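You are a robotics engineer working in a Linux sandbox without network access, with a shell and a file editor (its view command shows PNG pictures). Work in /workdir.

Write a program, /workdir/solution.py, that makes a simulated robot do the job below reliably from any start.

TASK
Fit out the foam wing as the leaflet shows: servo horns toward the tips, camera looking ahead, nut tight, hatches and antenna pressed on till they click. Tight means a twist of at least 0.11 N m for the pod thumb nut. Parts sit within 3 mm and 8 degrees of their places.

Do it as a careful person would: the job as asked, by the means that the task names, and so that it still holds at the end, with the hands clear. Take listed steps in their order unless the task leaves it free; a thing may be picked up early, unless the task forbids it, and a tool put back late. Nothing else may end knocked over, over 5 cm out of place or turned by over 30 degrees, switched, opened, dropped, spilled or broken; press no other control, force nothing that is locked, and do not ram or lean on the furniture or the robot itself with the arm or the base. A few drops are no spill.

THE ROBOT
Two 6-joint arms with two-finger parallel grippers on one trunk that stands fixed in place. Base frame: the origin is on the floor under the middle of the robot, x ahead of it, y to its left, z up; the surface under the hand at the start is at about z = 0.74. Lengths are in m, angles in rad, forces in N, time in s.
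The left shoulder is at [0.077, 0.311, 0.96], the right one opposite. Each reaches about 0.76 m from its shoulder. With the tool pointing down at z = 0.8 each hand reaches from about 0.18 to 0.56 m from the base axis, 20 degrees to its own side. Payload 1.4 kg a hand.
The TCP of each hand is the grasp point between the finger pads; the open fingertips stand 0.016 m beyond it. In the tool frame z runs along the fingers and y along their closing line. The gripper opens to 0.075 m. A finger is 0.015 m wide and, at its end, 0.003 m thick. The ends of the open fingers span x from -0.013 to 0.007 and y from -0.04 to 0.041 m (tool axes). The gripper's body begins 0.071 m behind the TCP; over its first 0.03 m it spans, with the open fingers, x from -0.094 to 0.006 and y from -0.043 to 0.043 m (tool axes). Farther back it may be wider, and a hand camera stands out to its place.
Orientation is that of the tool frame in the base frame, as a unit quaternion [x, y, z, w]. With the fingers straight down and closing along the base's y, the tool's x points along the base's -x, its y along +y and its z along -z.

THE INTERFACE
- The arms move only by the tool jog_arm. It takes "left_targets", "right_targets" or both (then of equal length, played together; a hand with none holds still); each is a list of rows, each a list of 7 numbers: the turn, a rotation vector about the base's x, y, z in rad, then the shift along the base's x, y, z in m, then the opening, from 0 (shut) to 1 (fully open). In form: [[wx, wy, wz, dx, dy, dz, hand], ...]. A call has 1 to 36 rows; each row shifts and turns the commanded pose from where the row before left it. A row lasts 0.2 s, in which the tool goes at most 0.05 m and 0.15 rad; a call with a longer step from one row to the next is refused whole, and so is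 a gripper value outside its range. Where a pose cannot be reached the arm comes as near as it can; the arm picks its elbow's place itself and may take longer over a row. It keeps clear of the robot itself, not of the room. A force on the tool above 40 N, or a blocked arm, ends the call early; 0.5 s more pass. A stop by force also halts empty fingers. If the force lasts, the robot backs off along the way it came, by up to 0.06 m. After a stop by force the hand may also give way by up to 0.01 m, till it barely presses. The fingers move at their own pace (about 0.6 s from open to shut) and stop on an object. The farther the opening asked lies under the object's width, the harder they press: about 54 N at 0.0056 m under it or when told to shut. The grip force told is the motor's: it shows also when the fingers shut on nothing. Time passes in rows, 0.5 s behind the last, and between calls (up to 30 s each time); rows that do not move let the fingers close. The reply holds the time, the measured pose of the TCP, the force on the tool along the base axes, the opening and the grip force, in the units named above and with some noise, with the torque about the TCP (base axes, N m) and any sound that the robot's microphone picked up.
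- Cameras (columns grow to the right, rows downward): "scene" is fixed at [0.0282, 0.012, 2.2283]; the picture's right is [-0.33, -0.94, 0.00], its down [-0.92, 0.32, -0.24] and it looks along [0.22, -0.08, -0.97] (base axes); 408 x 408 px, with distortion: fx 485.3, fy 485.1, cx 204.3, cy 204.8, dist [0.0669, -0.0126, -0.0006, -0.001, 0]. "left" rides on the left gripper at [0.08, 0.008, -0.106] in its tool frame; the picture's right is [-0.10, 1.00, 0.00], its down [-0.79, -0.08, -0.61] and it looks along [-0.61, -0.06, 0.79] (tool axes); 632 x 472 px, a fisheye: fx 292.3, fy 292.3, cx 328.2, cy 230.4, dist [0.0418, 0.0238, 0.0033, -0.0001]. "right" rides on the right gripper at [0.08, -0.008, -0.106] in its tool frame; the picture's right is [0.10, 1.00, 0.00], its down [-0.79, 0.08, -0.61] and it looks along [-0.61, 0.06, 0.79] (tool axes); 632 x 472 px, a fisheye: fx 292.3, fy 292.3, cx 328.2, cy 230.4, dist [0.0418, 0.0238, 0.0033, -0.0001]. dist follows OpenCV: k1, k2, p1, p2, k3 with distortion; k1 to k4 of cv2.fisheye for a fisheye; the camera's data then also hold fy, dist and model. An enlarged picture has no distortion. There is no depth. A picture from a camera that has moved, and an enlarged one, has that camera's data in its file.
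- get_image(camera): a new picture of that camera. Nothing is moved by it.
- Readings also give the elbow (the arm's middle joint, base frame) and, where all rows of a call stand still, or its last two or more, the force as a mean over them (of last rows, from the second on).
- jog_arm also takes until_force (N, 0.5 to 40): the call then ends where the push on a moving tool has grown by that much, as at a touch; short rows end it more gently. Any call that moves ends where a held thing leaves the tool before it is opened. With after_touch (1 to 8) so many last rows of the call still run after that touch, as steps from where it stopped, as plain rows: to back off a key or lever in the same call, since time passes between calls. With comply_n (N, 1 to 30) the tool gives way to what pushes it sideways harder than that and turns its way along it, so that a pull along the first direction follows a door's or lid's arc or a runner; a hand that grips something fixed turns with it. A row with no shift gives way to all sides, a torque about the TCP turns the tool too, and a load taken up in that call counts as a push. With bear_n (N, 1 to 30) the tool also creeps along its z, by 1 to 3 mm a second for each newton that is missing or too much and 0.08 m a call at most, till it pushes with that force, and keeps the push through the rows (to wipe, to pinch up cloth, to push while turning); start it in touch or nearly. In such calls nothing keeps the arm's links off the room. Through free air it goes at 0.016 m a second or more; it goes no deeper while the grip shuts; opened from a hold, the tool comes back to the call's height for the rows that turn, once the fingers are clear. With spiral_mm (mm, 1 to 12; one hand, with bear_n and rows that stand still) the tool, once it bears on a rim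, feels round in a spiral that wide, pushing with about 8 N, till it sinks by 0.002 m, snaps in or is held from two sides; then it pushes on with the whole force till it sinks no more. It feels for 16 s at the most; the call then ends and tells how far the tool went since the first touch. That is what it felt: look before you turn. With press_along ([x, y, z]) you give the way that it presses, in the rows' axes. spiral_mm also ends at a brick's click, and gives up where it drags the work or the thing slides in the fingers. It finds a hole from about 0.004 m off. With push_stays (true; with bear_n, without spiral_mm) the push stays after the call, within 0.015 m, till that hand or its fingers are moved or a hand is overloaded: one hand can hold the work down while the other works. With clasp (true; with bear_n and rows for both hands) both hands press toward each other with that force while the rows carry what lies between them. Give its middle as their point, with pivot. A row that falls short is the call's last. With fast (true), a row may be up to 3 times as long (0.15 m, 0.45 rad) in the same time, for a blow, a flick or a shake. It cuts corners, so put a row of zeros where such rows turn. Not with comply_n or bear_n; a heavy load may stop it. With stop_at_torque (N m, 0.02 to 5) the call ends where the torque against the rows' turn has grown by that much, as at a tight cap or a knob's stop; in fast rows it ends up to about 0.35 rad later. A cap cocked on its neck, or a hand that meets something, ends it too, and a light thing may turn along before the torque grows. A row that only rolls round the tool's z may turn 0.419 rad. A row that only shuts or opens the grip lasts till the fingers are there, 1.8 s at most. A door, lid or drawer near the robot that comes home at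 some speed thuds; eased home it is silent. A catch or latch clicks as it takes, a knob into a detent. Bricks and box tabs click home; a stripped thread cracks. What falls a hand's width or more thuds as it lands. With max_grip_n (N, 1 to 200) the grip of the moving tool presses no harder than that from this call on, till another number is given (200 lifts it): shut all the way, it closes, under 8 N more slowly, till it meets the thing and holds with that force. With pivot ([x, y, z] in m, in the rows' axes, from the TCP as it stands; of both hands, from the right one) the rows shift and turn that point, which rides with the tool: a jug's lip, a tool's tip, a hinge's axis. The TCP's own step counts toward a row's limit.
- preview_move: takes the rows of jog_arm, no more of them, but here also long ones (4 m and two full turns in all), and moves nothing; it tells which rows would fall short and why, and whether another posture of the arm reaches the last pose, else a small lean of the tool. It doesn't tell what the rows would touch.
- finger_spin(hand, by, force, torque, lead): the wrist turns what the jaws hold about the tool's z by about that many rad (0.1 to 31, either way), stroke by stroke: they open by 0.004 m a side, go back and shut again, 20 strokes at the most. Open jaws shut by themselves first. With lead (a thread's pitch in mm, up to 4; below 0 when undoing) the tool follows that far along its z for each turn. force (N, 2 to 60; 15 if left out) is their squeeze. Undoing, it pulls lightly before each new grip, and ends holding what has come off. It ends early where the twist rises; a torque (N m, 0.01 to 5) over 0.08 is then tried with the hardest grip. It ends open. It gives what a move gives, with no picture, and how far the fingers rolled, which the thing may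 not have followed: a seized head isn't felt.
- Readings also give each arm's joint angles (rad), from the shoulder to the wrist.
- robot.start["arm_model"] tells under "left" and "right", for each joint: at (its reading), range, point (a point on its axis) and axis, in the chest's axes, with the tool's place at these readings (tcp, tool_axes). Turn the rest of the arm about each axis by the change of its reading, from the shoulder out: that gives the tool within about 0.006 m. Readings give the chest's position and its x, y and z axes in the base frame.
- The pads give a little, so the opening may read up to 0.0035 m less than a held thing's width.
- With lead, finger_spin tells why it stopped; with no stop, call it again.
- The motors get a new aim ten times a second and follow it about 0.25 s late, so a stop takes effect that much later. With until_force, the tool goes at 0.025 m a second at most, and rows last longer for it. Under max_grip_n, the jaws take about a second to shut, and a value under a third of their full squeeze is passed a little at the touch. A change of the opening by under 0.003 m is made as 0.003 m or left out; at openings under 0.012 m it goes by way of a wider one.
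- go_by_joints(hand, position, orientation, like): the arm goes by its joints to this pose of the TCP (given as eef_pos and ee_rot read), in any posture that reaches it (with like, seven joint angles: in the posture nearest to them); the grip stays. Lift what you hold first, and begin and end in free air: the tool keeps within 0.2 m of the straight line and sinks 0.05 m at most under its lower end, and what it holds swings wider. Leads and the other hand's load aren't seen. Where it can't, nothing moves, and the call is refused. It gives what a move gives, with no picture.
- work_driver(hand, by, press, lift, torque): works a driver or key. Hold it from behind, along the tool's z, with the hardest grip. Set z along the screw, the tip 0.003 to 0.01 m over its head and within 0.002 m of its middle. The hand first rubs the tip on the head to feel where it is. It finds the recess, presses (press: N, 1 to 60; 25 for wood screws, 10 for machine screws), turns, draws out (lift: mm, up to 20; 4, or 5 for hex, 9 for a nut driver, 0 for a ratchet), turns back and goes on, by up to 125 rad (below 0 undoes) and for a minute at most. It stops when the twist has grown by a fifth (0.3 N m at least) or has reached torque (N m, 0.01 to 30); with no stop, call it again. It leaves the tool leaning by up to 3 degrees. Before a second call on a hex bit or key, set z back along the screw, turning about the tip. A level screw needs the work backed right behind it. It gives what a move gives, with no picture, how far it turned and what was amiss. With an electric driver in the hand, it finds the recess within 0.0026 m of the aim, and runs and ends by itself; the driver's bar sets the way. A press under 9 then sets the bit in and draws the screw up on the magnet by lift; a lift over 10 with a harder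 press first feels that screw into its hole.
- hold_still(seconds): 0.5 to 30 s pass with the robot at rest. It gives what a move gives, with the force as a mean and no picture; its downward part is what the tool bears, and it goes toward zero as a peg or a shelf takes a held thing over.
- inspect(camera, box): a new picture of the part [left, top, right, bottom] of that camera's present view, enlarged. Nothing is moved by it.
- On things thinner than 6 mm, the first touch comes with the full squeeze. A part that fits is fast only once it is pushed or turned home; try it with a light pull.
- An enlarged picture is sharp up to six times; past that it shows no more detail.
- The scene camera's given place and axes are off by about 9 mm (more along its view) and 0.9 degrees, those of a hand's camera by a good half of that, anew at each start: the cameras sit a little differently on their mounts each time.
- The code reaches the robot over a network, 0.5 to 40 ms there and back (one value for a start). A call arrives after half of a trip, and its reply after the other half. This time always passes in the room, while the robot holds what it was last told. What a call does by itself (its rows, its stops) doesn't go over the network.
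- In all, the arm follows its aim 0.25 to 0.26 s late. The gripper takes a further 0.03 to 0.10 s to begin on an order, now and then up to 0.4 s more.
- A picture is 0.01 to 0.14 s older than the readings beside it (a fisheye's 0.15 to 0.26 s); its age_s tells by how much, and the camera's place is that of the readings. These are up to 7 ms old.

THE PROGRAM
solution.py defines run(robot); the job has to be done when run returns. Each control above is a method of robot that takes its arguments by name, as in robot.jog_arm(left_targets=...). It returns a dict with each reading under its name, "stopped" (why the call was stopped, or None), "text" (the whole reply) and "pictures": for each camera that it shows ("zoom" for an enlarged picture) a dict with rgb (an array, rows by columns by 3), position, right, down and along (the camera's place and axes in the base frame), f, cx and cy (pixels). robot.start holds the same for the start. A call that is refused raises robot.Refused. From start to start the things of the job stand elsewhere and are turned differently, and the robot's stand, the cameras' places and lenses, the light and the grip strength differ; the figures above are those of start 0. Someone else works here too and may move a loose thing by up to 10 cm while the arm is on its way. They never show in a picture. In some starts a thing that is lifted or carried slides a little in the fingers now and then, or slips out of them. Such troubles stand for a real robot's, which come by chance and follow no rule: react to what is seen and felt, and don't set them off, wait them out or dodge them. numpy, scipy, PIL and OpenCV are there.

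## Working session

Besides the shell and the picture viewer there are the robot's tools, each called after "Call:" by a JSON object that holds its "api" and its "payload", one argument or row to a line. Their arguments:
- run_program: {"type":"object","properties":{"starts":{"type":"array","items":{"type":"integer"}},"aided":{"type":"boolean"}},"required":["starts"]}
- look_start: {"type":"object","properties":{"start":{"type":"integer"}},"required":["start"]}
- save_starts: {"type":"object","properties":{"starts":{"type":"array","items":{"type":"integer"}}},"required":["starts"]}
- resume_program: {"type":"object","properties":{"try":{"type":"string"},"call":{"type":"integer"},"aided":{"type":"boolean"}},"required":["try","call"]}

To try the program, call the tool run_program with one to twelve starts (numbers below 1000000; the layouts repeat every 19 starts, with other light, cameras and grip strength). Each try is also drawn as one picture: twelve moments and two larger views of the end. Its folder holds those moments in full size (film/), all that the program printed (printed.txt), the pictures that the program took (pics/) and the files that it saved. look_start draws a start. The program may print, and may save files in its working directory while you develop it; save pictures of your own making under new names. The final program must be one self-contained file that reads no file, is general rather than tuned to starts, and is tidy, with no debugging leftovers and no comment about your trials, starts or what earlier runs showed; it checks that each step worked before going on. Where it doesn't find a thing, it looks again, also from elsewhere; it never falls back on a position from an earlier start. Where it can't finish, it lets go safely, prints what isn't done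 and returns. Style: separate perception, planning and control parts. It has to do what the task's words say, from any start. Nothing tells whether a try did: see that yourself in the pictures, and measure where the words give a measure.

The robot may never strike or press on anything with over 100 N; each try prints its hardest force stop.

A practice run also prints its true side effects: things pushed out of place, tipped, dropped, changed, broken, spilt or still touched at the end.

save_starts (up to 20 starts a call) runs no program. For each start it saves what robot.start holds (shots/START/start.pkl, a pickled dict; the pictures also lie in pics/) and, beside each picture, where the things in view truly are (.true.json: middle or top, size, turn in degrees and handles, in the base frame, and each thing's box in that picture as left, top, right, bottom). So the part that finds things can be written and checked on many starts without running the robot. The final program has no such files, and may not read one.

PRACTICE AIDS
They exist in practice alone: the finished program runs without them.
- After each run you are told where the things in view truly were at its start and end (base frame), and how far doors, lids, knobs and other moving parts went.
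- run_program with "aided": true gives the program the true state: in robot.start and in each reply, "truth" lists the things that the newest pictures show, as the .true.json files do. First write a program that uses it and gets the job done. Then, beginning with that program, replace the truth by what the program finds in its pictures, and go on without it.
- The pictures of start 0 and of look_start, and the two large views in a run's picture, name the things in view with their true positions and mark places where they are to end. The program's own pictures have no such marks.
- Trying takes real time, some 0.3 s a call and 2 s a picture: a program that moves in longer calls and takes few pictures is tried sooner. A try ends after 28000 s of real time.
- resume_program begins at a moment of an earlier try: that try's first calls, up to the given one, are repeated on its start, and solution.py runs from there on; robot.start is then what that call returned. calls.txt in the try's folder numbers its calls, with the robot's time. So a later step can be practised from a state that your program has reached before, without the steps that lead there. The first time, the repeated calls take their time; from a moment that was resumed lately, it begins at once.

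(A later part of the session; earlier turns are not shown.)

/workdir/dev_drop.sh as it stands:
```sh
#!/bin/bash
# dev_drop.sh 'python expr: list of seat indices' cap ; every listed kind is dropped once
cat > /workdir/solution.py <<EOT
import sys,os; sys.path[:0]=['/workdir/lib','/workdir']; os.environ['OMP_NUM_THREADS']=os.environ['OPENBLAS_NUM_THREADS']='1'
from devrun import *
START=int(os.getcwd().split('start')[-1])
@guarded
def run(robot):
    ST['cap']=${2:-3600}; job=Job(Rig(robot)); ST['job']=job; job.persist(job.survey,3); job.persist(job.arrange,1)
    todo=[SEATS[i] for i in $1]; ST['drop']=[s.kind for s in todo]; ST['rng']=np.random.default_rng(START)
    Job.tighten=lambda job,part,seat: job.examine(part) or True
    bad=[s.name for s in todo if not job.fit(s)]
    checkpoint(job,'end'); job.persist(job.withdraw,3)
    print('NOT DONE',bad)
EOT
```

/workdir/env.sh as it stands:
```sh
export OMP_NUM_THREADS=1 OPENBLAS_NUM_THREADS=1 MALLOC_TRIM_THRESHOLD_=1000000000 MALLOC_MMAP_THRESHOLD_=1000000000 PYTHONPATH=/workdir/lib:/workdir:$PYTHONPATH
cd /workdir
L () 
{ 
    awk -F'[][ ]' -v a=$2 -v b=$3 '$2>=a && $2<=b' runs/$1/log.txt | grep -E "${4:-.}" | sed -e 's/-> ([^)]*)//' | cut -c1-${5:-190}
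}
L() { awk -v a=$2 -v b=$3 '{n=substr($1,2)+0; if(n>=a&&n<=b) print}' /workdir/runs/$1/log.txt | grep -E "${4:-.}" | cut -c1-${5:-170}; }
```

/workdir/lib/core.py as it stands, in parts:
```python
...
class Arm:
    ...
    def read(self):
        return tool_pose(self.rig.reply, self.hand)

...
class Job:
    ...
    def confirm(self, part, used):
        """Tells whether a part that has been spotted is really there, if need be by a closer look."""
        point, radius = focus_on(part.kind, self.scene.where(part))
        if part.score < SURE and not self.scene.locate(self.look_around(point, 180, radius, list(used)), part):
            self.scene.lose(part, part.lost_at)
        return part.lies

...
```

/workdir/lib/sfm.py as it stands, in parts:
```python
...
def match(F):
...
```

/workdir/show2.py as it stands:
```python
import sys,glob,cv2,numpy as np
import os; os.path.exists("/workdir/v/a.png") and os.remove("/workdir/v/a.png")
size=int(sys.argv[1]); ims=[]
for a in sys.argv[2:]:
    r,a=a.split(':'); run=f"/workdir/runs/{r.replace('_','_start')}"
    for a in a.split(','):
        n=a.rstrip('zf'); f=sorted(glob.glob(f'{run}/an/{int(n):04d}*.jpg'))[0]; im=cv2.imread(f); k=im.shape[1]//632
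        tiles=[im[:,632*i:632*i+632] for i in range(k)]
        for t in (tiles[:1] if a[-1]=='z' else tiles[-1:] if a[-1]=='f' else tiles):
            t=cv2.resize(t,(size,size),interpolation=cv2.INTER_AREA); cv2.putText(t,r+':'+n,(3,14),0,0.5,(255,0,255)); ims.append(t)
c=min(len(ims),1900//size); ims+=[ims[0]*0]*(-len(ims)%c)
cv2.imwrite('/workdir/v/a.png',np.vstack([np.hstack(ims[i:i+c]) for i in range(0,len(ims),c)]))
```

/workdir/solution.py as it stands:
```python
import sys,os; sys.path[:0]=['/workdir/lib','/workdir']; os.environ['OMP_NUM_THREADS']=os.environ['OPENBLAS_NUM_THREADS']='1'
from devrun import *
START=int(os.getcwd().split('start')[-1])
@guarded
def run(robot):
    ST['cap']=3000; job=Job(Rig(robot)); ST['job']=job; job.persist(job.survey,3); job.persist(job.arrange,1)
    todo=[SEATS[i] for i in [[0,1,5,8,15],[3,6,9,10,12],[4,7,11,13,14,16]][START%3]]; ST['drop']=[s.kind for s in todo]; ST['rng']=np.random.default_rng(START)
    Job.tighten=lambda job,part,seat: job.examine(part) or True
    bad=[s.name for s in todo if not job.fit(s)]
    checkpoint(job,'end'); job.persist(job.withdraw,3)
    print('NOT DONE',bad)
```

Call:
{"api": "run_program", "payload": {
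  "starts": [100,101,102,103,104,105,106,107,108,109,110,111],
  "aided": true
}}

```text
start 100: the program ran to its end; ended at 341 s after 254 calls; force stops 0; side effects: none; picture: runs/033_start100/film.png
truly, at the start (base frame, m): foam wing middle [0.418, -0.121, 0.758], turned -92.0 degrees; carbon spar middle [0.41, -0.392, 0.75], turned 0.0 degrees; wing battery middle [0.321, 0.281, 0.756], turned 79.0 degrees; radio receiver middle [0.291, 0.188, 0.751], turned 20.0 degrees; autopilot module middle [0.386, 0.27, 0.752], turned -90.0 degrees; motor driver middle [0.33, 0.21, 0.751], turned -90.0 degrees; wing camera middle [0.444, 0.208, 0.757], turned -90.0 degrees; satellite receiver middle [0.386, 0.208, 0.752], turned -90.0 degrees; video transmitter middle [0.347, 0.147, 0.755], turned -89.0 degrees; servo middle [0.279, 0.15, 0.756], turned -1.0 degrees; servo middle [0.236, 0.323, 0.752], turned -125.0 degrees; wing fin middle [0.421, 0.158, 0.783], turned -90.0 degrees; wing fin middle [0.503, 0.158, 0.783], turned -90.0 degrees; motor pod middle [0.498, 0.24, 0.759], turned -90.0 degrees; nose hatch middle [0.34, -0.452, 0.753], turned -90.0 degrees; tail hatch middle [0.468, -0.453, 0.752], turned -90.0 degrees
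truly, at the end (base frame, m): foam wing middle [0.379, -0.119, 0.758], turned -90.0 degrees; carbon spar middle [0.41, -0.392, 0.75], turned 0.0 degrees; radio receiver middle [0.291, 0.188, 0.751], turned 20.0 degrees; autopilot module middle [0.386, 0.27, 0.752], turned -90.0 degrees; motor driver middle [0.452, -0.119, 0.766], turned 90.0 degrees; satellite receiver middle [0.386, 0.208, 0.752], turned -90.0 degrees; video transmitter middle [0.347, 0.147, 0.755], turned -89.0 degrees; servo middle [0.279, 0.15, 0.756], turned -1.0 degrees; wing fin middle [0.421, 0.158, 0.783], turned -90.0 degrees; wing fin middle [0.503, 0.158, 0.783], turned -90.0 degrees; motor pod middle [0.507, -0.12, 0.782], turned -90.0 degrees; nose hatch middle [0.33, -0.119, 0.777], turned -91.0 degrees; tail hatch middle [0.468, -0.453, 0.752], turned -90.0 degrees; pod thumb nut middle [0.485, -0.12, 0.781], turned 130.0 degrees; stubby antenna middle [0.253, -0.541, 0.753], turned -99.0 degrees; hatch tray middle [0.402, -0.46, 0.746], turned -90.0 degrees
NOT DONE []

start 101: the program ran to its end; ended at 488 s after 335 calls; force stops 0; side effects: none; picture: runs/033_start101/film.png
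truly, at the start (base frame, m): foam wing middle [0.459, -0.018, 0.758], turned -88.0 degrees; carbon spar middle [0.46, -0.304, 0.75], turned -3.0 degrees; wing battery middle [0.356, 0.37, 0.756], turned -90.0 degrees; radio receiver middle [0.336, 0.31, 0.751], turned -90.0 degrees; autopilot module middle [0.425, 0.382, 0.752], turned -81.0 degrees; motor driver middle [0.39, 0.312, 0.751], turned 96.0 degrees; wing camera middle [0.482, 0.324, 0.757], turned -96.0 degrees; satellite receiver middle [0.436, 0.308, 0.752], turned -90.0 degrees; video transmitter middle [0.494, 0.37, 0.755], turned -90.0 degrees; servo middle [0.34, 0.256, 0.756], turned -90.0 degrees; servo middle [0.396, 0.256, 0.756], turned -90.0 degrees; wing fin middle [0.471, 0.258, 0.783], turned -90.0 degrees; wing fin middle [0.553, 0.258, 0.783], turned -90.0 degrees; motor pod middle [0.548, 0.34, 0.759], turned -90.0 degrees; nose hatch middle [0.387, -0.36, 0.753], turned -93.0 degrees; tail hatch middle [0.515, -0.367, 0.752], turned -93.0 degrees
truly, at the end (base frame, m): foam wing middle [0.341, -0.013, 0.758], turned -90.0 degrees; carbon spar middle [0.46, -0.304, 0.75], turned -3.0 degrees; wing battery middle [0.356, 0.37, 0.756], turned -90.0 degrees; radio receiver middle [0.336, 0.31, 0.751], turned -90.0 degrees; motor driver middle [0.39, 0.312, 0.751], turned 96.0 degrees; wing camera middle [0.211, -0.013, 0.772], turned -88.0 degrees; satellite receiver middle [0.43, 0.314, 0.752], turned -89.0 degrees; video transmitter middle [0.327, -0.085, 0.764], turned -180.0 degrees; servo middle [0.34, 0.256, 0.756], turned -90.0 degrees; servo middle [0.396, 0.256, 0.756], turned -90.0 degrees; wing fin middle [0.424, 0.191, 0.782], turned -89.0 degrees; wing fin middle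 [0.553, 0.258, 0.783], turned -90.0 degrees; motor pod middle [0.548, 0.34, 0.759], turned -90.0 degrees; nose hatch middle [0.387, -0.36, 0.753], turned -93.0 degrees; tail hatch middle [0.398, -0.012, 0.775], turned -90.0 degrees; pod thumb nut middle [0.45, -0.452, 0.75], turned -61.0 degrees
NOT DONE []

start 102: the program ran to its end; ended at 676 s after 336 calls; force stops 0; side effects: none; picture: runs/033_start102/film.png
truly, at the start (base frame, m): foam wing middle [0.344, -0.067, 0.758], turned -89.0 degrees; carbon spar middle [0.379, -0.374, 0.75], turned 8.0 degrees; wing battery middle [0.256, 0.32, 0.756], turned -90.0 degrees; radio receiver middle [0.236, 0.243, 0.751], turned -150.0 degrees; autopilot module middle [0.346, 0.32, 0.752], turned -21.0 degrees; motor driver middle [0.274, 0.372, 0.747], turned -174.0 degrees; wing camera middle [0.189, 0.265, 0.753], turned 94.0 degrees; satellite receiver middle [0.336, 0.258, 0.752], turned -90.0 degrees; video transmitter middle [0.394, 0.32, 0.755], turned -90.0 degrees; servo middle [0.24, 0.206, 0.756], turned -90.0 degrees; servo middle [0.296, 0.206, 0.756], turned -90.0 degrees; wing fin middle [0.371, 0.208, 0.783], turned -90.0 degrees; wing fin middle [0.453, 0.208, 0.783], turned -90.0 degrees; motor pod middle [0.448, 0.29, 0.759], turned -90.0 degrees; nose hatch middle [0.318, -0.443, 0.753], turned -82.0 degrees; tail hatch middle [0.486, -0.414, 0.752], turned 81.0 degrees
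truly, at the end (base frame, m): foam wing middle [0.344, -0.064, 0.758], turned -88.0 degrees; carbon spar middle [0.531, -0.251, 0.75], turned -1.0 degrees; wing battery middle [0.256, 0.319, 0.756], turned -90.0 degrees; radio receiver middle [0.336, -0.064, 0.766], turned 93.0 degrees; autopilot module middle [0.346, 0.319, 0.752], turned -21.0 degrees; motor driver middle [0.274, 0.372, 0.747], turned -174.0 degrees; video transmitter middle [0.394, 0.319, 0.755], turned -90.0 degrees; servo middle [0.4, 0.06, 0.758], turned 92.0 degrees; servo middle [0.316, 0.201, 0.756], turned -66.0 degrees; wing fin middle [0.296, 0.121, 0.742], turned 70.0 degrees; wing fin middle [0.437, -0.263, 0.782], turned -88.0 degrees; motor pod middle [0.448, 0.289, 0.759], turned -90.0 degrees; nose hatch middle [0.318, -0.442, 0.753], turned -82.0 degrees; tail hatch middle [0.486, -0.413, 0.752], turned 81.0 degrees; pod thumb nut middle [0.398, -0.508, 0.75], turned 102.0 degrees; stubby antenna middle [0.425, -0.317, 0.748], turned -108.0 degrees
NOT DONE ['spar']

start 103: the program ran to its end; ended at 322 s after 241 calls; force stops 0; side effects: none; picture: runs/033_start103/film.png
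truly, at the start (base frame, m): foam wing middle [0.471, -0.03, 0.758], turned -90.0 degrees; carbon spar middle [0.462, -0.336, 0.75], turned 0.0 degrees; wing battery middle [0.386, 0.406, 0.756], turned -102.0 degrees; radio receiver middle [0.354, 0.351, 0.751], turned -102.0 degrees; autopilot module middle [0.469, 0.374, 0.752], turned -52.0 degrees; motor driver middle [0.396, 0.342, 0.751], turned -102.0 degrees; wing camera middle [0.507, 0.316, 0.757], turned -102.0 degrees; satellite receiver middle [0.451, 0.328, 0.752], turned -102.0 degrees; video transmitter middle [0.521, 0.376, 0.755], turned -102.0 degrees; servo middle [0.346, 0.298, 0.756], turned -102.0 degrees; servo middle [0.385, 0.287, 0.756], turned 40.0 degrees; wing fin middle [0.474, 0.272, 0.783], turned -102.0 degrees; wing fin middle [0.554, 0.254, 0.783], turned -102.0 degrees; motor pod middle [0.567, 0.335, 0.759], turned -102.0 degrees; nose hatch middle [0.391, -0.396, 0.753], turned -90.0 degrees; tail hatch middle [0.551, -0.456, 0.752], turned -71.0 degrees
truly, at the end (base frame, m): foam wing middle [0.34, -0.024, 0.758], turned -91.0 degrees; carbon spar middle [0.462, -0.336, 0.75], turned 0.0 degrees; radio receiver middle [0.353, 0.351, 0.751], turned -102.0 degrees; autopilot module middle [0.469, 0.374, 0.752], turned -52.0 degrees; motor driver middle [0.413, -0.025, 0.766], turned -91.0 degrees; wing camera middle [0.507, 0.316, 0.757], turned -102.0 degrees; satellite receiver middle [0.451, 0.328, 0.752], turned -102.0 degrees; video transmitter middle [0.521, 0.376, 0.755], turned -102.0 degrees; servo middle [0.346, 0.298, 0.756], turned -102.0 degrees; servo middle [0.384, 0.288, 0.756], turned 42.0 degrees; wing fin middle [0.474, 0.271, 0.783], turned -103.0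 degrees; wing fin middle [0.554, 0.254, 0.783], turned -102.0 degrees; motor pod middle [0.468, -0.027, 0.782], turned -91.0 degrees; nose hatch middle [0.291, -0.024, 0.777], turned -91.0 degrees; tail hatch middle [0.551, -0.456, 0.752], turned -71.0 degrees; pod thumb nut middle [0.446, -0.026, 0.781], turned 92.0 degrees
NOT DONE []

start 104: the program ran to its end; ended at 1383 s after 730 calls; force stops 0; side effects: none; picture: runs/033_start104/film.png
truly, at the start (base frame, m): foam wing middle [0.404, -0.122, 0.758], turned -89.0 degrees; carbon spar middle [0.383, -0.405, 0.75], turned 8.0 degrees; wing battery middle [0.306, 0.276, 0.756], turned -92.0 degrees; radio receiver middle [0.285, 0.217, 0.751], turned -92.0 degrees; autopilot module middle [0.386, 0.274, 0.752], turned -92.0 degrees; motor driver middle [0.329, 0.216, 0.751], turned -92.0 degrees; wing camera middle [0.442, 0.211, 0.757], turned -92.0 degrees; satellite receiver middle [0.385, 0.212, 0.752], turned -92.0 degrees; video transmitter middle [0.444, 0.273, 0.755], turned -92.0 degrees; servo middle [0.287, 0.163, 0.756], turned -92.0 degrees; servo middle [0.343, 0.161, 0.756], turned -92.0 degrees; wing fin middle [0.418, 0.161, 0.783], turned -92.0 degrees; wing fin middle [0.5, 0.159, 0.783], turned -92.0 degrees; motor pod middle [0.497, 0.241, 0.759], turned -92.0 degrees; nose hatch middle [0.322, -0.474, 0.753], turned -82.0 degrees; tail hatch middle [0.499, -0.48, 0.752], turned 175.0 degrees
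truly, at the end (base frame, m): foam wing middle [0.4, -0.124, 0.758], turned -90.0 degrees; carbon spar middle [0.382, -0.405, 0.75], turned 8.0 degrees; wing battery middle [0.306, 0.276, 0.756], turned -92.0 degrees; radio receiver middle [0.285, 0.217, 0.751], turned -92.0 degrees; autopilot module middle [0.285, -0.007, 0.748], turned -88.0 degrees; motor driver middle [0.329, 0.216, 0.751], turned -92.0 degrees; wing camera middle [0.442, 0.211, 0.757], turned -92.0 degrees; satellite receiver middle [0.385, 0.212, 0.752], turned -92.0 degrees; video transmitter middle [0.286, 0.0, 0.767], turned -115.0 degrees; servo middle [0.287, 0.163, 0.756], turned -92.0 degrees; servo middle [0.343, 0.161, 0.756], turned -92.0 degrees; wing fin middle [0.418, 0.161, 0.783], turned -92.0 degrees; wing fin middle [0.5, 0.159, 0.783], turned -92.0 degrees; motor pod middle [0.497, 0.241, 0.759], turned -92.0 degrees; nose hatch middle [0.322, -0.474, 0.753], turned -82.0 degrees; tail hatch middle [0.29, 0.068, 0.748], turned -90.0 degrees
CRASH )
                                                                ~~^^^^^^^^^^^^^^^^^^
  File "/workdir/lib/devrun.py", line 21, in _
    if time.time()-T0>ST.get('cap',3600): raise SystemError('time cap')
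                                          ^^^^^^^^^^^^^^^^^^^^^^^^^^^^^
SystemError: time cap

start 105: the program ran to its end; ended at 1374 s after 560 calls; force stops 1, the hardest at 43 N; side effects: none; picture: runs/033_start105/film.png
truly, at the start (base frame, m): foam wing middle [0.323, -0.132, 0.758], turned -90.0 degrees; carbon spar middle [0.376, -0.42, 0.75], turned -3.0 degrees; wing battery middle [0.264, 0.266, 0.756], turned -93.0 degrees; radio receiver middle [0.241, 0.207, 0.751], turned -93.0 degrees; autopilot module middle [0.344, 0.262, 0.752], turned -93.0 degrees; motor driver middle [0.501, 0.306, 0.749], turned 156.0 degrees; wing camera middle [0.398, 0.197, 0.757], turned -93.0 degrees; satellite receiver middle [0.341, 0.2, 0.752], turned -93.0 degrees; video transmitter middle [0.402, 0.259, 0.755], turned -93.0 degrees; servo middle [0.219, 0.152, 0.756], turned 29.0 degrees; servo middle [0.298, 0.15, 0.756], turned -93.0 degrees; wing fin middle [0.373, 0.148, 0.783], turned -93.0 degrees; wing fin middle [0.455, 0.144, 0.783], turned -93.0 degrees; motor pod middle [0.454, 0.226, 0.759], turned -93.0 degrees; nose hatch middle [0.302, -0.476, 0.753], turned -93.0 degrees; tail hatch middle [0.43, -0.483, 0.752], turned -93.0 degrees
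truly, at the end (base frame, m): foam wing middle [0.341, -0.136, 0.758], turned -90.0 degrees; carbon spar middle [0.394, -0.363, 0.751], turned -1.0 degrees; wing battery middle [0.289, 0.266, 0.756], turned -93.0 degrees; radio receiver middle [0.46, -0.043, 0.75], turned -87.0 degrees; autopilot module middle [0.369, 0.262, 0.752], turned -93.0 degrees; wing camera middle [0.422, 0.196, 0.757], turned -93.0 degrees; satellite receiver middle [0.328, -0.065, 0.762], turned 90.0 degrees; video transmitter middle [0.426, 0.258, 0.755], turned -93.0 degrees; servo middle [0.401, -0.015, 0.758], turned 90.0 degrees; servo middle [0.322, 0.15, 0.756], turned -93.0 degrees; wing fin middle [0.472, -0.082, 0.749], turned 109.0 degrees; wing fin middle [0.425, -0.338, 0.782], turned -91.0 degrees; motor pod middle [0.479, 0.225, 0.759], turned -93.0 degrees; nose hatch middle [0.311, -0.438, 0.753], turned -100.0 degrees; tail hatch middle [0.439, -0.461, 0.752], turned -100.0 degrees; pod thumb nut middle [0.256, -0.501, 0.75], turned -157.0 degrees
NOT DONE ['spar', 'radio receiver']

start 106: the program ran to its end; ended at 657 s after 385 calls; force stops 0; side effects: none; picture: runs/033_start106/film.png
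truly, at the start (base frame, m): foam wing middle [0.269, 0.037, 0.758], turned -89.0 degrees; carbon spar middle [0.292, -0.255, 0.75], turned 2.0 degrees; wing battery middle [0.207, 0.422, 0.756], turned -90.0 degrees; radio receiver middle [0.187, 0.362, 0.751], turned -90.0 degrees; autopilot module middle [0.287, 0.422, 0.752], turned -90.0 degrees; motor driver middle [0.223, 0.372, 0.751], turned -56.0 degrees; wing camera middle [0.344, 0.36, 0.757], turned -90.0 degrees; satellite receiver middle [0.287, 0.36, 0.752], turned -90.0 degrees; video transmitter middle [0.345, 0.422, 0.755], turned -90.0 degrees; servo middle [0.191, 0.308, 0.756], turned -90.0 degrees; servo middle [0.233, 0.308, 0.756], turned 33.0 degrees; wing fin middle [0.322, 0.31, 0.783], turned -90.0 degrees; wing fin middle [0.404, 0.311, 0.783], turned -90.0 degrees; motor pod middle [0.399, 0.393, 0.759], turned -90.0 degrees; nose hatch middle [0.224, -0.318, 0.753], turned -88.0 degrees; tail hatch middle [0.352, -0.312, 0.752], turned -88.0 degrees
truly, at the end (base frame, m): foam wing middle [0.332, 0.035, 0.758], turned -88.0 degrees; carbon spar middle [0.292, -0.255, 0.75], turned 2.0 degrees; motor driver middle [0.404, 0.037, 0.767], turned 92.0 degrees; wing camera middle [0.192, 0.501, 0.757], turned -37.0 degrees; wing fin middle [0.229, 0.485, 0.783], turned -35.0 degrees; wing fin middle [0.265, 0.534, 0.783], turned -35.0 degrees; motor pod middle [0.198, 0.56, 0.759], turned -63.0 degrees; nose hatch middle [0.283, 0.034, 0.777], turned -88.0 degrees; tail hatch middle [0.354, -0.313, 0.752], turned -88.0 degrees; pod thumb nut middle [0.438, 0.039, 0.781], turned -167.0 degrees; stubby antenna middle [0.414, -0.37, 0.752], turned 29.0 degrees; wing gear tray middle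 [0.147, 0.471, 0.749], turned -35.0 degrees; hatch tray middle [0.286, -0.323, 0.746], turned -88.0 degrees
NOT DONE ['motor pod']

start 107: the program ran to its end; ended at 1160 s after 589 calls; force stops 0; side effects: none; picture: runs/033_start107/film.png
truly, at the start (base frame, m): foam wing middle [0.43, -0.071, 0.758], turned -92.0 degrees; carbon spar middle [0.44, -0.351, 0.75], turned 2.0 degrees; wing battery middle [0.356, 0.32, 0.756], turned -90.0 degrees; radio receiver middle [0.312, 0.262, 0.751], turned 82.0 degrees; autopilot module middle [0.436, 0.32, 0.752], turned -90.0 degrees; motor driver middle [0.38, 0.26, 0.751], turned -90.0 degrees; wing camera middle [0.482, 0.274, 0.757], turned 175.0 degrees; satellite receiver middle [0.436, 0.258, 0.752], turned -90.0 degrees; video transmitter middle [0.494, 0.32, 0.755], turned -90.0 degrees; servo middle [0.34, 0.206, 0.756], turned -90.0 degrees; servo middle [0.396, 0.206, 0.756], turned -90.0 degrees; wing fin middle [0.471, 0.208, 0.783], turned -90.0 degrees; wing fin middle [0.553, 0.208, 0.783], turned -90.0 degrees; motor pod middle [0.548, 0.29, 0.759], turned -90.0 degrees; nose hatch middle [0.372, -0.414, 0.753], turned -88.0 degrees; tail hatch middle [0.485, -0.424, 0.752], turned -74.0 degrees
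truly, at the end (base frame, m): foam wing middle [0.379, -0.061, 0.758], turned -89.0 degrees; carbon spar middle [0.438, -0.351, 0.75], turned 2.0 degrees; wing battery middle [0.356, 0.32, 0.756], turned -90.0 degrees; radio receiver middle [0.312, 0.262, 0.751], turned 82.0 degrees; motor driver middle [0.38, 0.26, 0.751], turned -90.0 degrees; wing camera middle [0.274, 0.112, 0.751], turned -39.0 degrees; satellite receiver middle [0.436, 0.258, 0.752], turned -90.0 degrees; video transmitter middle [0.509, 0.218, 0.758], turned -124.0 degrees; servo middle [0.34, 0.206, 0.756], turned -90.0 degrees; servo middle [0.396, 0.206, 0.756], turned -90.0 degrees; wing fin middle [0.458, 0.143, 0.782], turned -89.0 degrees; wing fin middle [0.553, 0.208, 0.783], turned -89.0 degrees; motor pod middle [0.548, 0.29, 0.759], turned -90.0 degrees; nose hatch middle [0.37, -0.413, 0.753], turned -88.0 degrees; tail hatch middle [0.436, -0.06, 0.775], turned -89.0 degrees; pod thumb nut middle [0.305, -0.321, 0.746], turned 88.0 degrees
NOT DONE ['video transmitter', 'antenna', 'camera']

start 108: the program ran to its end; ended at 751 s after 390 calls; force stops 6, the hardest at 47 N; side effects: none; picture: runs/033_start108/film.png
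truly, at the start (base frame, m): foam wing middle [0.342, -0.071, 0.758], turned -92.0 degrees; carbon spar middle [0.37, -0.376, 0.75], turned -10.0 degrees; wing battery middle [0.259, 0.317, 0.756], turned -91.0 degrees; radio receiver middle [0.239, 0.257, 0.751], turned -91.0 degrees; autopilot module middle [0.339, 0.316, 0.752], turned -91.0 degrees; motor driver middle [0.283, 0.256, 0.751], turned -91.0 degrees; wing camera middle [0.396, 0.253, 0.757], turned -91.0 degrees; satellite receiver middle [0.339, 0.254, 0.752], turned -91.0 degrees; video transmitter middle [0.397, 0.315, 0.755], turned -91.0 degrees; servo middle [0.242, 0.203, 0.756], turned -91.0 degrees; servo middle [0.296, 0.192, 0.756], turned 67.0 degrees; wing fin middle [0.373, 0.203, 0.783], turned -91.0 degrees; wing fin middle [0.455, 0.202, 0.783], turned -91.0 degrees; motor pod middle [0.451, 0.284, 0.759], turned -91.0 degrees; nose hatch middle [0.29, -0.423, 0.753], turned -100.0 degrees; tail hatch middle [0.416, -0.446, 0.752], turned -100.0 degrees
truly, at the end (base frame, m): foam wing middle [0.35, -0.063, 0.758], turned -92.0 degrees; carbon spar middle [0.38, -0.326, 0.742], turned -6.0 degrees; wing battery middle [0.263, 0.312, 0.756], turned -91.0 degrees; radio receiver middle [0.341, -0.063, 0.766], turned 88.0 degrees; autopilot module middle [0.343, 0.311, 0.752], turned -91.0 degrees; motor driver middle [0.286, 0.252, 0.751], turned -91.0 degrees; wing camera middle [0.399, 0.248, 0.757], turned -91.0 degrees; satellite receiver middle [0.339, 0.009, 0.766], turned 88.0 degrees; video transmitter middle [0.401, 0.31, 0.755], turned -91.0 degrees; servo middle [0.274, 0.089, 0.751], turned -163.0 degrees; servo middle [0.415, 0.057, 0.758], turned 88.0 degrees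; wing fin middle [0.504, 0.047, 0.746], turned -149.0 degrees; wing fin middle [0.427, -0.268, 0.782], turned -93.0 degrees; motor pod middle [0.454, 0.279, 0.759], turned -91.0 degrees; nose hatch middle [0.291, -0.423, 0.753], turned -100.0 degrees; tail hatch middle [0.423, -0.449, 0.752], turned -100.0 degrees
NOT DONE ['spar', 'satellite receiver']

start 109: the program ran to its end; ended at 908 s after 528 calls; force stops 0; side effects: none; picture: runs/033_start109/film.png
truly, at the start (base frame, m): foam wing middle [0.294, -0.125, 0.758], turned -90.0 degrees; carbon spar middle [0.306, -0.405, 0.75], turned -2.0 degrees; wing battery middle [0.206, 0.27, 0.756], turned -90.0 degrees; radio receiver middle [0.186, 0.21, 0.751], turned -90.0 degrees; autopilot module middle [0.294, 0.282, 0.752], turned -59.0 degrees; motor driver middle [0.23, 0.21, 0.751], turned -90.0 degrees; wing camera middle [0.344, 0.208, 0.757], turned -90.0 degrees; satellite receiver middle [0.286, 0.208, 0.752], turned -90.0 degrees; video transmitter middle [0.344, 0.27, 0.755], turned -90.0 degrees; servo middle [0.206, 0.153, 0.756], turned 113.0 degrees; servo middle [0.246, 0.156, 0.756], turned -90.0 degrees; wing fin middle [0.321, 0.158, 0.783], turned -90.0 degrees; wing fin middle [0.403, 0.158, 0.783], turned -90.0 degrees; motor pod middle [0.398, 0.24, 0.759], turned -90.0 degrees; nose hatch middle [0.234, -0.462, 0.753], turned -92.0 degrees; tail hatch middle [0.362, -0.467, 0.752], turned -92.0 degrees
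truly, at the end (base frame, m): foam wing middle [0.341, -0.123, 0.758], turned -91.0 degrees; carbon spar middle [0.306, -0.405, 0.75], turned -2.0 degrees; wing battery middle [0.278, -0.122, 0.764], turned 88.0 degrees; autopilot module middle [0.292, 0.304, 0.752], turned -62.0 degrees; motor driver middle [0.414, -0.125, 0.767], turned 89.0 degrees; wing camera middle [0.339, 0.206, 0.757], turned -76.0 degrees; satellite receiver middle [0.281, 0.23, 0.752], turned -92.0 degrees; video transmitter middle [0.343, 0.296, 0.755], turned -98.0 degrees; servo middle [0.199, 0.179, 0.756], turned 111.0 degrees; servo middle [0.239, 0.18, 0.756], turned -92.0 degrees; wing fin middle [0.313, 0.179, 0.783], turned -93.0 degrees; wing fin middle [0.375, 0.175, 0.783], turned -92.0 degrees; motor pod middle [0.433, 0.19, 0.75], turned 74.0 degrees; nose hatch middle [0.292, -0.122, 0.777], turned -91.0 degrees; tail hatch middle [0.362, -0.467, 0.752], turned -92.0 degrees; pod thumb nut middle [0.447, -0.125, 0.781], turned -50.0 degrees
NOT DONE ['motor pod']

start 110: the program ran to its end; ended at 1184 s after 631 calls; force stops 0; side effects: wing antenna on the floor; picture: runs/033_start110/film.png
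truly, at the start (base frame, m): foam wing middle [0.447, 0.011, 0.758], turned -90.0 degrees; carbon spar middle [0.452, -0.252, 0.75], turned 0.0 degrees; wing battery middle [0.35, 0.411, 0.756], turned -78.0 degrees; radio receiver middle [0.343, 0.348, 0.751], turned -78.0 degrees; autopilot module middle [0.428, 0.428, 0.752], turned -78.0 degrees; motor driver middle [0.512, 0.277, 0.747], turned 175.0 degrees; wing camera middle [0.498, 0.379, 0.757], turned -78.0 degrees; satellite receiver middle [0.441, 0.367, 0.752], turned -78.0 degrees; video transmitter middle [0.485, 0.44, 0.755], turned -78.0 degrees; servo middle [0.358, 0.296, 0.756], turned -78.0 degrees; servo middle [0.413, 0.308, 0.756], turned -78.0 degrees; wing fin middle [0.486, 0.325, 0.783], turned -78.0 degrees; wing fin middle [0.566, 0.343, 0.783], turned -78.0 degrees; motor pod middle [0.544, 0.422, 0.759], turned -78.0 degrees; nose hatch middle [0.382, -0.312, 0.753], turned -90.0 degrees; tail hatch middle [0.512, -0.352, 0.752], turned 127.0 degrees
truly, at the end (base frame, m): foam wing middle [0.346, 0.02, 0.758], turned -91.0 degrees; carbon spar middle [0.453, -0.261, 0.75], turned -1.0 degrees; wing battery middle [0.25, 0.315, 0.756], turned -30.0 degrees; radio receiver middle [0.292, 0.266, 0.751], turned -30.0 degrees; motor driver middle [0.549, 0.279, 0.747], turned 158.0 degrees; wing camera middle [0.217, 0.021, 0.772], turned -91.0 degrees; satellite receiver middle [0.345, 0.351, 0.752], turned -31.0 degrees; video transmitter middle [0.332, -0.051, 0.764], turned -91.0 degrees; servo middle [0.34, 0.242, 0.756], turned -29.0 degrees; servo middle [0.37, 0.29, 0.756], turned -31.0 degrees; wing fin middle [0.432, 0.222, 0.782], turned -91.0 degrees; wing fin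 middle [0.369, 0.238, 0.761], turned -38.0 degrees; motor pod middle [0.375, 0.463, 0.759], turned -38.0 degrees; nose hatch middle [0.382, -0.319, 0.753], turned -91.0 degrees; tail hatch middle [0.403, 0.02, 0.775], turned 89.0 degrees; pod thumb nut middle [0.438, -0.385, 0.75], turned 178.0 degrees
NOT DONE ['antenna']

start 111: the program ran to its end; ended at 674 s after 398 calls; force stops 0; side effects: none; picture: runs/033_start111/film.png
truly, at the start (base frame, m): foam wing middle [0.348, -0.11, 0.758], turned -89.0 degrees; carbon spar middle [0.384, -0.403, 0.75], turned -6.0 degrees; wing battery middle [0.26, 0.29, 0.756], turned -92.0 degrees; radio receiver middle [0.237, 0.231, 0.751], turned -92.0 degrees; autopilot module middle [0.326, 0.285, 0.752], turned 91.0 degrees; motor driver middle [0.281, 0.229, 0.751], turned -92.0 degrees; wing camera middle [0.395, 0.222, 0.757], turned -92.0 degrees; satellite receiver middle [0.337, 0.225, 0.752], turned -92.0 degrees; video transmitter middle [0.372, 0.275, 0.755], turned 147.0 degrees; servo middle [0.239, 0.177, 0.756], turned -92.0 degrees; servo middle [0.295, 0.175, 0.756], turned -92.0 degrees; wing fin middle [0.37, 0.173, 0.783], turned -92.0 degrees; wing fin middle [0.452, 0.17, 0.783], turned -92.0 degrees; motor pod middle [0.451, 0.252, 0.759], turned -92.0 degrees; nose hatch middle [0.308, -0.455, 0.753], turned -96.0 degrees; tail hatch middle [0.471, -0.47, 0.752], turned -173.0 degrees
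truly, at the end (base frame, m): foam wing middle [0.349, -0.108, 0.758], turned -89.0 degrees; carbon spar middle [0.366, -0.108, 0.756], turned 91.0 degrees; wing battery middle [0.26, 0.29, 0.756], turned -93.0 degrees; radio receiver middle [0.34, -0.108, 0.766], turned -89.0 degrees; autopilot module middle [0.326, 0.284, 0.752], turned 91.0 degrees; motor driver middle [0.28, 0.229, 0.751], turned -91.0 degrees; wing camera middle [0.395, 0.222, 0.757], turned -93.0 degrees; satellite receiver middle [0.335, -0.036, 0.762], turned 91.0 degrees; video transmitter middle [0.372, 0.275, 0.755], turned 147.0 degrees; servo middle [0.407, 0.015, 0.758], turned 91.0 degrees; servo middle [0.302, 0.24, 0.755], turned -73.0 degrees; wing fin middle [0.489, -0.046, 0.745], turned -166.0 degrees; wing fin middle [0.436, -0.31, 0.782], turned -89.0 degrees; motor pod middle [0.45, 0.251, 0.759], turned -93.0 degrees; nose hatch middle [0.308, -0.455, 0.753], turned -96.0 degrees; tail hatch middle [0.471, -0.47, 0.752], turned -173.0 degrees
NOT DONE ['spar']
```

```bash
cd /workdir; source env.sh
for s in 102 105 108 111; do echo "== $s"; awk '/===== spar/{f=1} /===== left servo/{f=0} f' runs/033_start$s/log.txt | grep -E "NOTE|INJECT|search|plan|locate|SEAT" | cut -c1-135 | head -24; done
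```

```text
== 102
[24 48s] plan 3.7s spar spar 2.4 right tilt 0 head 8 open 14 short 0.0 > right tilt 0 head 92 open 12 short 13.5 tip (0.0 -1.0 5.6) w 5
[27 55s] locate 4.0s spar True 0.65 (0.4 -0.5 0.5 | 0.0 -0.0 0.1) up 1.00 oriented True
[34 66s] INJECT spar 5 13 wing (61.0 -149.3 113.7)
[35 67s] NOTE the spar slipped out of the fingers
[38 69s] search 3s spar:0.59*
[38 69s] plan 15.7s spar table inf
[41 84s] locate 9.2s spar True 0.55 (-10.5 -3.8 -7.2 | -1.9 0.1 4.4) up 0.00 oriented True
[45 91s] search 17s spar:0.50*
[48 102s] locate 5.9s spar True 0.48 (3.0 -1.9 -8.5 | -2.1 0.0 0.0) up -0.00 oriented True
[48 102s] plan 10.5s spar table inf
[51 116s] locate 2.4s spar True 0.51 (-3.7 -4.9 12.7 | 2.8 -0.0 0.0) up 0.00 oriented True
[55 122s] search 17s spar:0.51*
[58 134s] locate 7.8s spar True 0.48 (-6.9 20.5 6.8 | -1.8 -0.0 -0.0) up 0.00 oriented True
[58 134s] plan 11.0s spar table inf
[61 152s] locate 3.9s spar True 0.56 (-4.8 3.5 -7.6 | 2.6 0.0 0.0) up 0.00 oriented True
[71 166s] search 20s spar:0.49
[74 177s] locate 4.9s spar False 0.49 (0.0 0.0 0.0 | 0.0 0.0 0.0) up 0.97 oriented False
[77 186s] search 7s spar:0.67*
[77 186s] plan 13.8s spar table inf
[80 199s] locate 3.1s spar True 0.63 (-0.4 3.1 -0.8 | 1.9 0.1 -3.6) up 0.00 oriented True
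[91 217s] search 8s spar:0.64*
[91 217s] plan 8.0s spar table inf
[94 234s] locate 3.2s spar True 0.52 (-6.5 1.9 1.1 | -1.1 -0.1 -6.1) up 0.00 oriented True
[105 250s] search 4s spar:0.68*
== 105
[33 56s] plan 6.2s spar spar 2.4 right tilt 0 head -2 open 14 short 0.0 > right tilt 0 head 92 open 12 short 13.5 tip (0.0 -1.0 5.6) w 
[37 62s] locate 1.3s spar True 0.61 (-9.2 -0.3 1.5 | -0.0 90.0 0.0) up -0.00 oriented True
[37 62s] plan 11.4s spar table inf
[40 75s] locate 5.0s spar True 0.76 (2.0 0.6 8.4 | -0.2 -90.0 0.2) up 1.00 oriented True
[51 91s] search 18s spar:0.55
[54 101s] locate 3.1s spar False 0.55 (0.0 0.0 0.0 | 0.0 0.0 0.0) up 1.00 oriented False
[57 105s] search 11s spar:0.53
[60 116s] locate 4.2s spar True 0.73 (-2.5 -11.5 -10.0 | -5.8 0.0 0.5) up 1.00 oriented True
[60 116s] plan 1.2s spar spar 2.4 right tilt 0 head -8 open 14 short 0.0 > right tilt 0 head 92 open 12 short 13.5 tip (0.0 -1.0 5.6) w
[63 122s] locate 7.3s spar True 0.60 (1.8 0.1 0.7 | 0.0 -0.0 -0.3) up 1.00 oriented True
[72 134s] INJECT spar 3 15 wing (72.9 -177.3 112.2)
[73 134s] NOTE the spar slipped out of the fingers
[76 136s] search 10s spar:0.00
[79 144s] search 17s spar:0.00
[82 153s] search 25s spar:0.00
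[85 165s] search 18s spar:0.00
[89 178s] search 13s spar:0.00
[93 190s] search 40s spar:0.00
[97 209s] search 10s spar:0.46
[101 224s] locate 5.2s spar True 0.48 (-7.3 -1.0 11.1 | 8.7 89.6 0.1) up -0.00 oriented True
[101 224s] plan 15.1s spar table inf
[104 234s] locate 1.8s spar False 0.48 (0.0 0.0 0.0 | 0.0 0.0 0.0) up -0.00 oriented True
[108 239s] search 9s spar:0.00
[111 249s] search 9s spar:0.00
== 108
[16 24s] plan 3.1s spar spar 2.4 right tilt 0 head -11 open 14 short 0.0 > right tilt 0 head 88 open 12 short 13.5 tip (0.0 -1.0 5.6) w
[19 32s] locate 6.9s spar True 0.59 (2.0 8.4 7.1 | -125.8 -3.3 125.9) up -0.00 oriented True
[19 32s] plan 14.0s spar table inf
[22 44s] locate 7.8s spar True 0.80 (6.7 8.7 3.0 | 125.9 3.4 -125.9) up 1.00 oriented True
[37 64s] search 1s spar:0.90
[37 64s] plan 1.3s spar spar 2.4 right tilt 0 head -11 open 14 short 0.0 > right tilt 0 head 88 open 12 short 13.5 tip (0.0 -1.0 5.6) w
[40 67s] locate 1.6s spar True 0.74 (0.0 0.5 0.1 | -0.0 -0.0 0.0) up 1.00 oriented True
[47 77s] INJECT spar 2 15 wing (58.2 -241.1 116.0)
[48 78s] NOTE the spar slipped out of the fingers
[51 79s] search 3s spar:0.56*
[51 79s] plan 4.5s spar table inf
[54 93s] locate 3.4s spar True 0.56 (-8.2 -19.4 3.8 | -0.2 -0.0 0.0) up 0.00 oriented True
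[58 98s] search 12s spar:0.48*
[61 106s] locate 7.0s spar True 0.47 (2.4 0.0 0.6 | 0.2 0.0 0.0) up 0.00 oriented True
[61 106s] plan 13.1s spar table inf
[64 122s] locate 3.8s spar True 0.65 (3.3 -13.8 -8.1 | -113.7 1.7 135.8) up 0.98 oriented True
[68 128s] search 5s spar:0.60*
[68 128s] plan 6.3s spar table inf
[71 142s] locate 3.4s spar True 0.64 (-6.7 -6.3 3.2 | 0.0 -0.0 0.0) up 0.00 oriented True
[81 154s] search 15s spar:0.52*
[84 161s] locate 4.3s spar True 0.47 (1.5 0.0 -0.7 | 0.0 0.0 -0.0) up 0.00 oriented True
[84 161s] plan 10.1s spar table inf
[87 176s] locate 4.1s spar True 0.69 (21.9 16.0 0.7 | -0.3 0.0 0.0) up -0.00 oriented True
[91 183s] search 8s spar:0.60*
== 111
[20 30s] plan 1.8s spar spar 2.4 right tilt 0 head -4 open 14 short 0.0 > right tilt 0 head 92 open 12 short 13.5 tip (0.0 -1.0 5.6) w 
[23 38s] locate 4.7s spar True 0.68 (0.1 0.7 0.9 | -0.0 -0.0 0.0) up 1.00 oriented True
[30 48s] INJECT spar 5 14 wing (55.9 -150.0 114.0)
[31 49s] NOTE the spar slipped out of the fingers
[34 51s] search 14s spar:0.58
[34 51s] plan 5.3s spar spar 15.6 right tilt 15 head 28 open 12 short 0.0 > right tilt 15 head 92 open 12 short 10.1 tip (0.0 55.5 4.7)
[37 63s] locate 3.1s spar True 0.47 (7.6 -16.5 19.0 | -0.0 -0.0 -0.2) up 1.00 oriented True
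[37 63s] plan 1.7s spar spar 2.4 right tilt 0 head 27 open 14 short 0.0 > right tilt 0 head 92 open 12 short 13.5 tip (0.0 -1.0 5.6) w 
[40 68s] locate 1.6s spar True 0.60 (-0.1 -2.4 -0.1 | 0.0 0.0 0.1) up 1.00 oriented True
[102 142s] SEAT spar True out 0.2 0.86 (0.0 0.0 0.1 | 0.0 -0.5 -0.0) TRUE (20.0 0.7 16.0) yaw -180 tilt 0 z [10, 22]
[102 142s] plan 16.7s spar table inf
[102 142s] NOTE there is no way to take the spar
[105 151s] search 33s spar:0.47
[108 167s] locate 3.1s spar False 0.47 (0.0 0.0 0.0 | 0.0 0.0 0.0) up 1.00 oriented False
[111 177s] search 25s spar:0.43
[114 192s] locate 4.0s spar True 0.70 (-2.6 -21.4 1.9 | -0.0 -0.0 -0.7) up 1.00 oriented True
[114 192s] plan 6.9s spar spar 2.4 right tilt 0 head 92 open 14 short 0.0 > right tilt 0 head 92 open 12 short 13.5 tip (0.0 -1.0 5.6) 
[117 202s] locate 0.3s spar True 0.73 (1.6 -4.8 1.2 | -0.0 0.0 0.0) up 1.00 oriented True
[121 207s] NOTE the fingers did not close on the spar
[122 208s] plan 7.4s spar spar 3.1 left tilt 15 head -88 open 14 short 0.0 > left tilt 15 head -88 open 12 short 13.5 tip (0.0 -1.4 4.7
[126 220s] locate 4.2s spar True 0.64 (0.8 -1.7 -0.9 | -0.0 0.0 -0.1) up 1.00 oriented True
[130 226s] NOTE the fingers did not close on the spar
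[131 228s] plan 4.1s spar spar 4.9 right tilt 30 head -88 open 12 short 0.0 > right tilt 30 head -88 open 12 short 13.5 tip (0.0 0.1 3.
[135 237s] locate 0.1s spar True 0.73 (-1.7 3.5 1.2 | 0.0 -0.0 0.1) up 1.00 oriented True
```

```bash
cd /workdir; source env.sh; cat > t27.py <<'E'
import re,sys,glob,collections
for d in sorted(glob.glob(f'runs/{sys.argv[1]}_start*'),key=lambda d:int(d.split('start')[1])):
    L=open(d+'/log.txt').read().split('\n'); cur=None; out=[]; pr=open(d+'/printed.txt').read()
    for l in L:
        m=re.match(r'\[(\d+) (\d+)s\] (.*)',l)
        if not m: continue
        c,t,x=int(m[1]),int(m[2]),m[3]
        if x.startswith('=====') and not re.match(r'===== (over|nut \S+ real)',x):
            if cur: cur['t']=t-cur['t']; out.append(cur)
            cur=dict(name=x[6:].split(' real')[0],c=c,t=t,notes=collections.Counter(),carries=0,inf=0,search=0)
        elif cur:
            if x.startswith('NOTE'): cur['notes'][re.sub(r'the (spar|servo|battery|autopilot|receiver|motor driver|transmitter|satellite|pod|nut|tail hatch|nose hatch|antenna|camera|fin)\b','_',x[5:])[:38].replace('_ slipped out of the fingers','DROP')]+=1
            if x.startswith('plan') and x.endswith('inf'): cur['inf']+=1
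            if x.startswith('search'): cur['search']+=1
    if cur and cur['name']!='end': cur['t']=t-cur['t']; out.append(cur)
    print('==',d.split('/')[1],t,'s',pr.strip()[-80:].replace('\n',' '))
    for o in out:
        if o['notes'] or o['inf'] or o['t']>int(sys.argv[2]): print(f"  {o['name']}@{o['c']} {o['t']}s"+(f" inf{o['inf']}" if o['inf'] else '')+(f" s{o['search']}" if o['search'] else ''),'; '.join(f"{k}{'x%d'%v if v>1 else ''}" for k,v in o['notes'].items()))
E
python3 t27.py 033 100
```

```text
== 033_start100 341 s NOT DONE []
  battery@20 79s s1 DROP
  motor driver@74 52s s1 DROP
  motor pod@114 56s s1 DROP
  thumb nut@159 53s s1 DROP
  nose hatch@200 63s inf1 s2 DROP
== 033_start101 488 s NOT DONE []
  autopilot@20 85s s1 DROP
  video transmitter@75 69s s3 DROP
  tail hatch@125 62s s1 DROP
  antenna@175 102s s1 DROP
  camera@241 81s s2 DROP
== 033_start102 676 s NOT DONE ['spar']
  spar@24 308s inf9 s10 DROP
  left servo@148 75s s1 DROP
  radio receiver@190 50s s1 DROP
  satellite receiver@226 85s s3 the fingers did not close on _; DROP
  right fin@280 105s inf1 s2 DROP
== 033_start103 322 s NOT DONE []
  battery@20 67s s1 DROP
  motor driver@70 47s s1 DROP
  motor pod@110 62s s2 DROP
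  thumb nut@154 59s s1 DROP
  nose hatch@201 44s s1 DROP
== 033_start104 1383 s                              ^^^^^^^^^^^^^^^^^^^^^^^^^^^^^ SystemError: time cap
  autopilot@16 395s s26 DROP; _ is not to be foundx2; _ is gonex4
  video transmitter@154 204s s4 DROP; _ cannot be put in as it is held; the fingers did not get around _
  tail hatch@250 543s inf1 s11 DROP; _ does not go inx2; _ cannot be put in as it is held
  antenna@623 210s s9 DROP; _ is not in its place
== 033_start105 1374 s NOT DONE ['spar', 'radio receiver']
  spar@33 610s inf8 s36 DROP; there is no way to take _x2
  left servo@236 76s s2 DROP
  radio receiver@287 426s s13 DROP; the fingers did not get around _
  satellite receiver@421 105s s3 DROP
  right fin@494 98s inf1 s2 DROP
== 033_start106 657 s NOT DONE ['motor pod']
  battery@39 177s s3 DROP; the left arm did not arrive: it fell s
  motor driver@147 53s s1 DROP
  motor pod@185 238s s29 _ is not to be foundx2; _ is gonex5
  thumb nut@290 57s s1 DROP
  nose hatch@332 60s s1 DROP
== 033_start107 1160 s NOT DONE ['video transmitter', 'antenna', 'camera']
  autopilot@16 77s s1 DROP
  video transmitter@69 218s s18 DROP
  tail hatch@176 80s s1 DROP
  antenna@239 406s s8 DROP; _ is not in its placex8
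  camera@477 290s inf9 s13 DROP; there is no way to take _x9
== 033_start108 751 s NOT DONE ['spar', 'satellite receiver']
  spar@16 219s inf8 s8 DROP
  left servo@109 99s s1 DROP
  radio receiver@156 94s s1 DROP
  satellite receiver@217 205s s1 DROP; the fingers did not get around _x2
  right fin@332 106s inf1 s1 DROP
== 033_start109 908 s NOT DONE ['motor pod']
  battery@32 191s s1 DROP
  motor driver@146 93s s1 DROP
  motor pod@209 273s inf4 s7 DROP; the fingers did not get around _x4
  thumb nut@312 243s s5 DROP; _ is not in its placex2
  nose hatch@486 47s s1 DROP
== 033_start110 1184 s NOT DONE ['antenna']
  autopilot@20 135s s2 DROP
  video transmitter@97 89s s1 DROP
  tail hatch@151 76s s1 DROP
  antenna@208 322s s24 DROP; _ is not to be foundx2; _ is gonex7
  camera@311 192s inf1 s6 DROP; the fingers did not close on _
  left fin@399 332s inf2 s8 DROP; _ does not go in
== 033_start111 674 s NOT DONE ['spar']
  spar@20 270s inf1 s3 DROP; there is no way to take _; the fingers did not close on _x6
  left servo@172 127s s2 DROP
  radio receiver@242 92s s1 DROP
  satellite receiver@301 67s s1 DROP
  right fin@344 85s inf1 s1 DROP
```

```bash
cd /workdir; source env.sh; python3 show2.py 470 033_105:37z,76z 033_108:19z,51z 033_102:38z,41z 033_111:34z,100z; L 033_start111 86 103 'look|SEAT|NOTE' 150; cat runs/033_start111/log.txt | awk '$1=="[100" || $1=="[99" || $1=="[98"' | cut -c1-100; ls runs/033_start111/an | tr '\n' ' ' | cut -c1-400
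```

```text
[91 131s] look R wing (-1.0 0.8 -0.8 | -0.1 0.2 0.2)
[94 133s] look R wing (0.8 -1.3 0.4 | 0.1 -0.2 -0.2)
[102 142s] look R wing (-0.7 0.5 -0.6 | -0.1 0.2 0.2)
[102 142s] SEAT spar True out 0.2 0.86 (0.0 0.0 0.1 | 0.0 -0.5 -0.0) TRUE (20.0 0.7 16.0) yaw -180 tilt 0 z [10, 22]
[102 142s] NOTE there is no way to take the spar
[98 140s] R 6r (-0.1 17.5 0.0) -> (374.9 -211.0 781.3) F (0.6 0.3 -0.1) w0.0    
[99 141s] R 3r (0.2 0.1 44.9) -> (372.8 -213.1 822.5) F (-0.8 -0.2 0.2) w0.0    
[100 142s] R 3r (-6.3 114.7 4.5) -> (364.5 -93.3 831.5) F (1.1 -1.2 -1.6) w75.0    
0004.jpg 0008.jpg 0012.jpg 0016.jpg 0020.jpg 0023.jpg 0034.jpg 0037.jpg 0040.jpg 0049.jpg 0052.jpg 0056.jpg 0069.jpg 0072.jpg 0080.jpg 0083.jpg 0091.jpg 0094.jpg 0102.jpg 0105.jpg 0108.jpg 0111.jpg 0114.jpg 0117.jpg 0126.jpg 0135.jpg 0144.jpg 0156.jpg 0165.jpg 0177.jpg 0189.jpg 0192.jpg 0195.jpg 0203.jpg 0206.jpg 0217.jpg 0221.jpg 0224.jpg 0227.jpg 0237.jpg 0242.jpg 0245.jpg 0256.jpg 0259.jpg 0262Traceback (most recent call last):
  File "/workdir/show2.py", line 7, in <module>
    n=a.rstrip('zf'); f=sorted(glob.glob(f'{run}/an/{int(n):04d}*.jpg'))[0]; im=cv2.imread(f); k=im.shape[1]//632
                        ~~~~~~~~~~~~~~~~~~~~~~~~~~~~~~~~~~~~~~~~~~~~~~~~^^^
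IndexError: list index out of range
```

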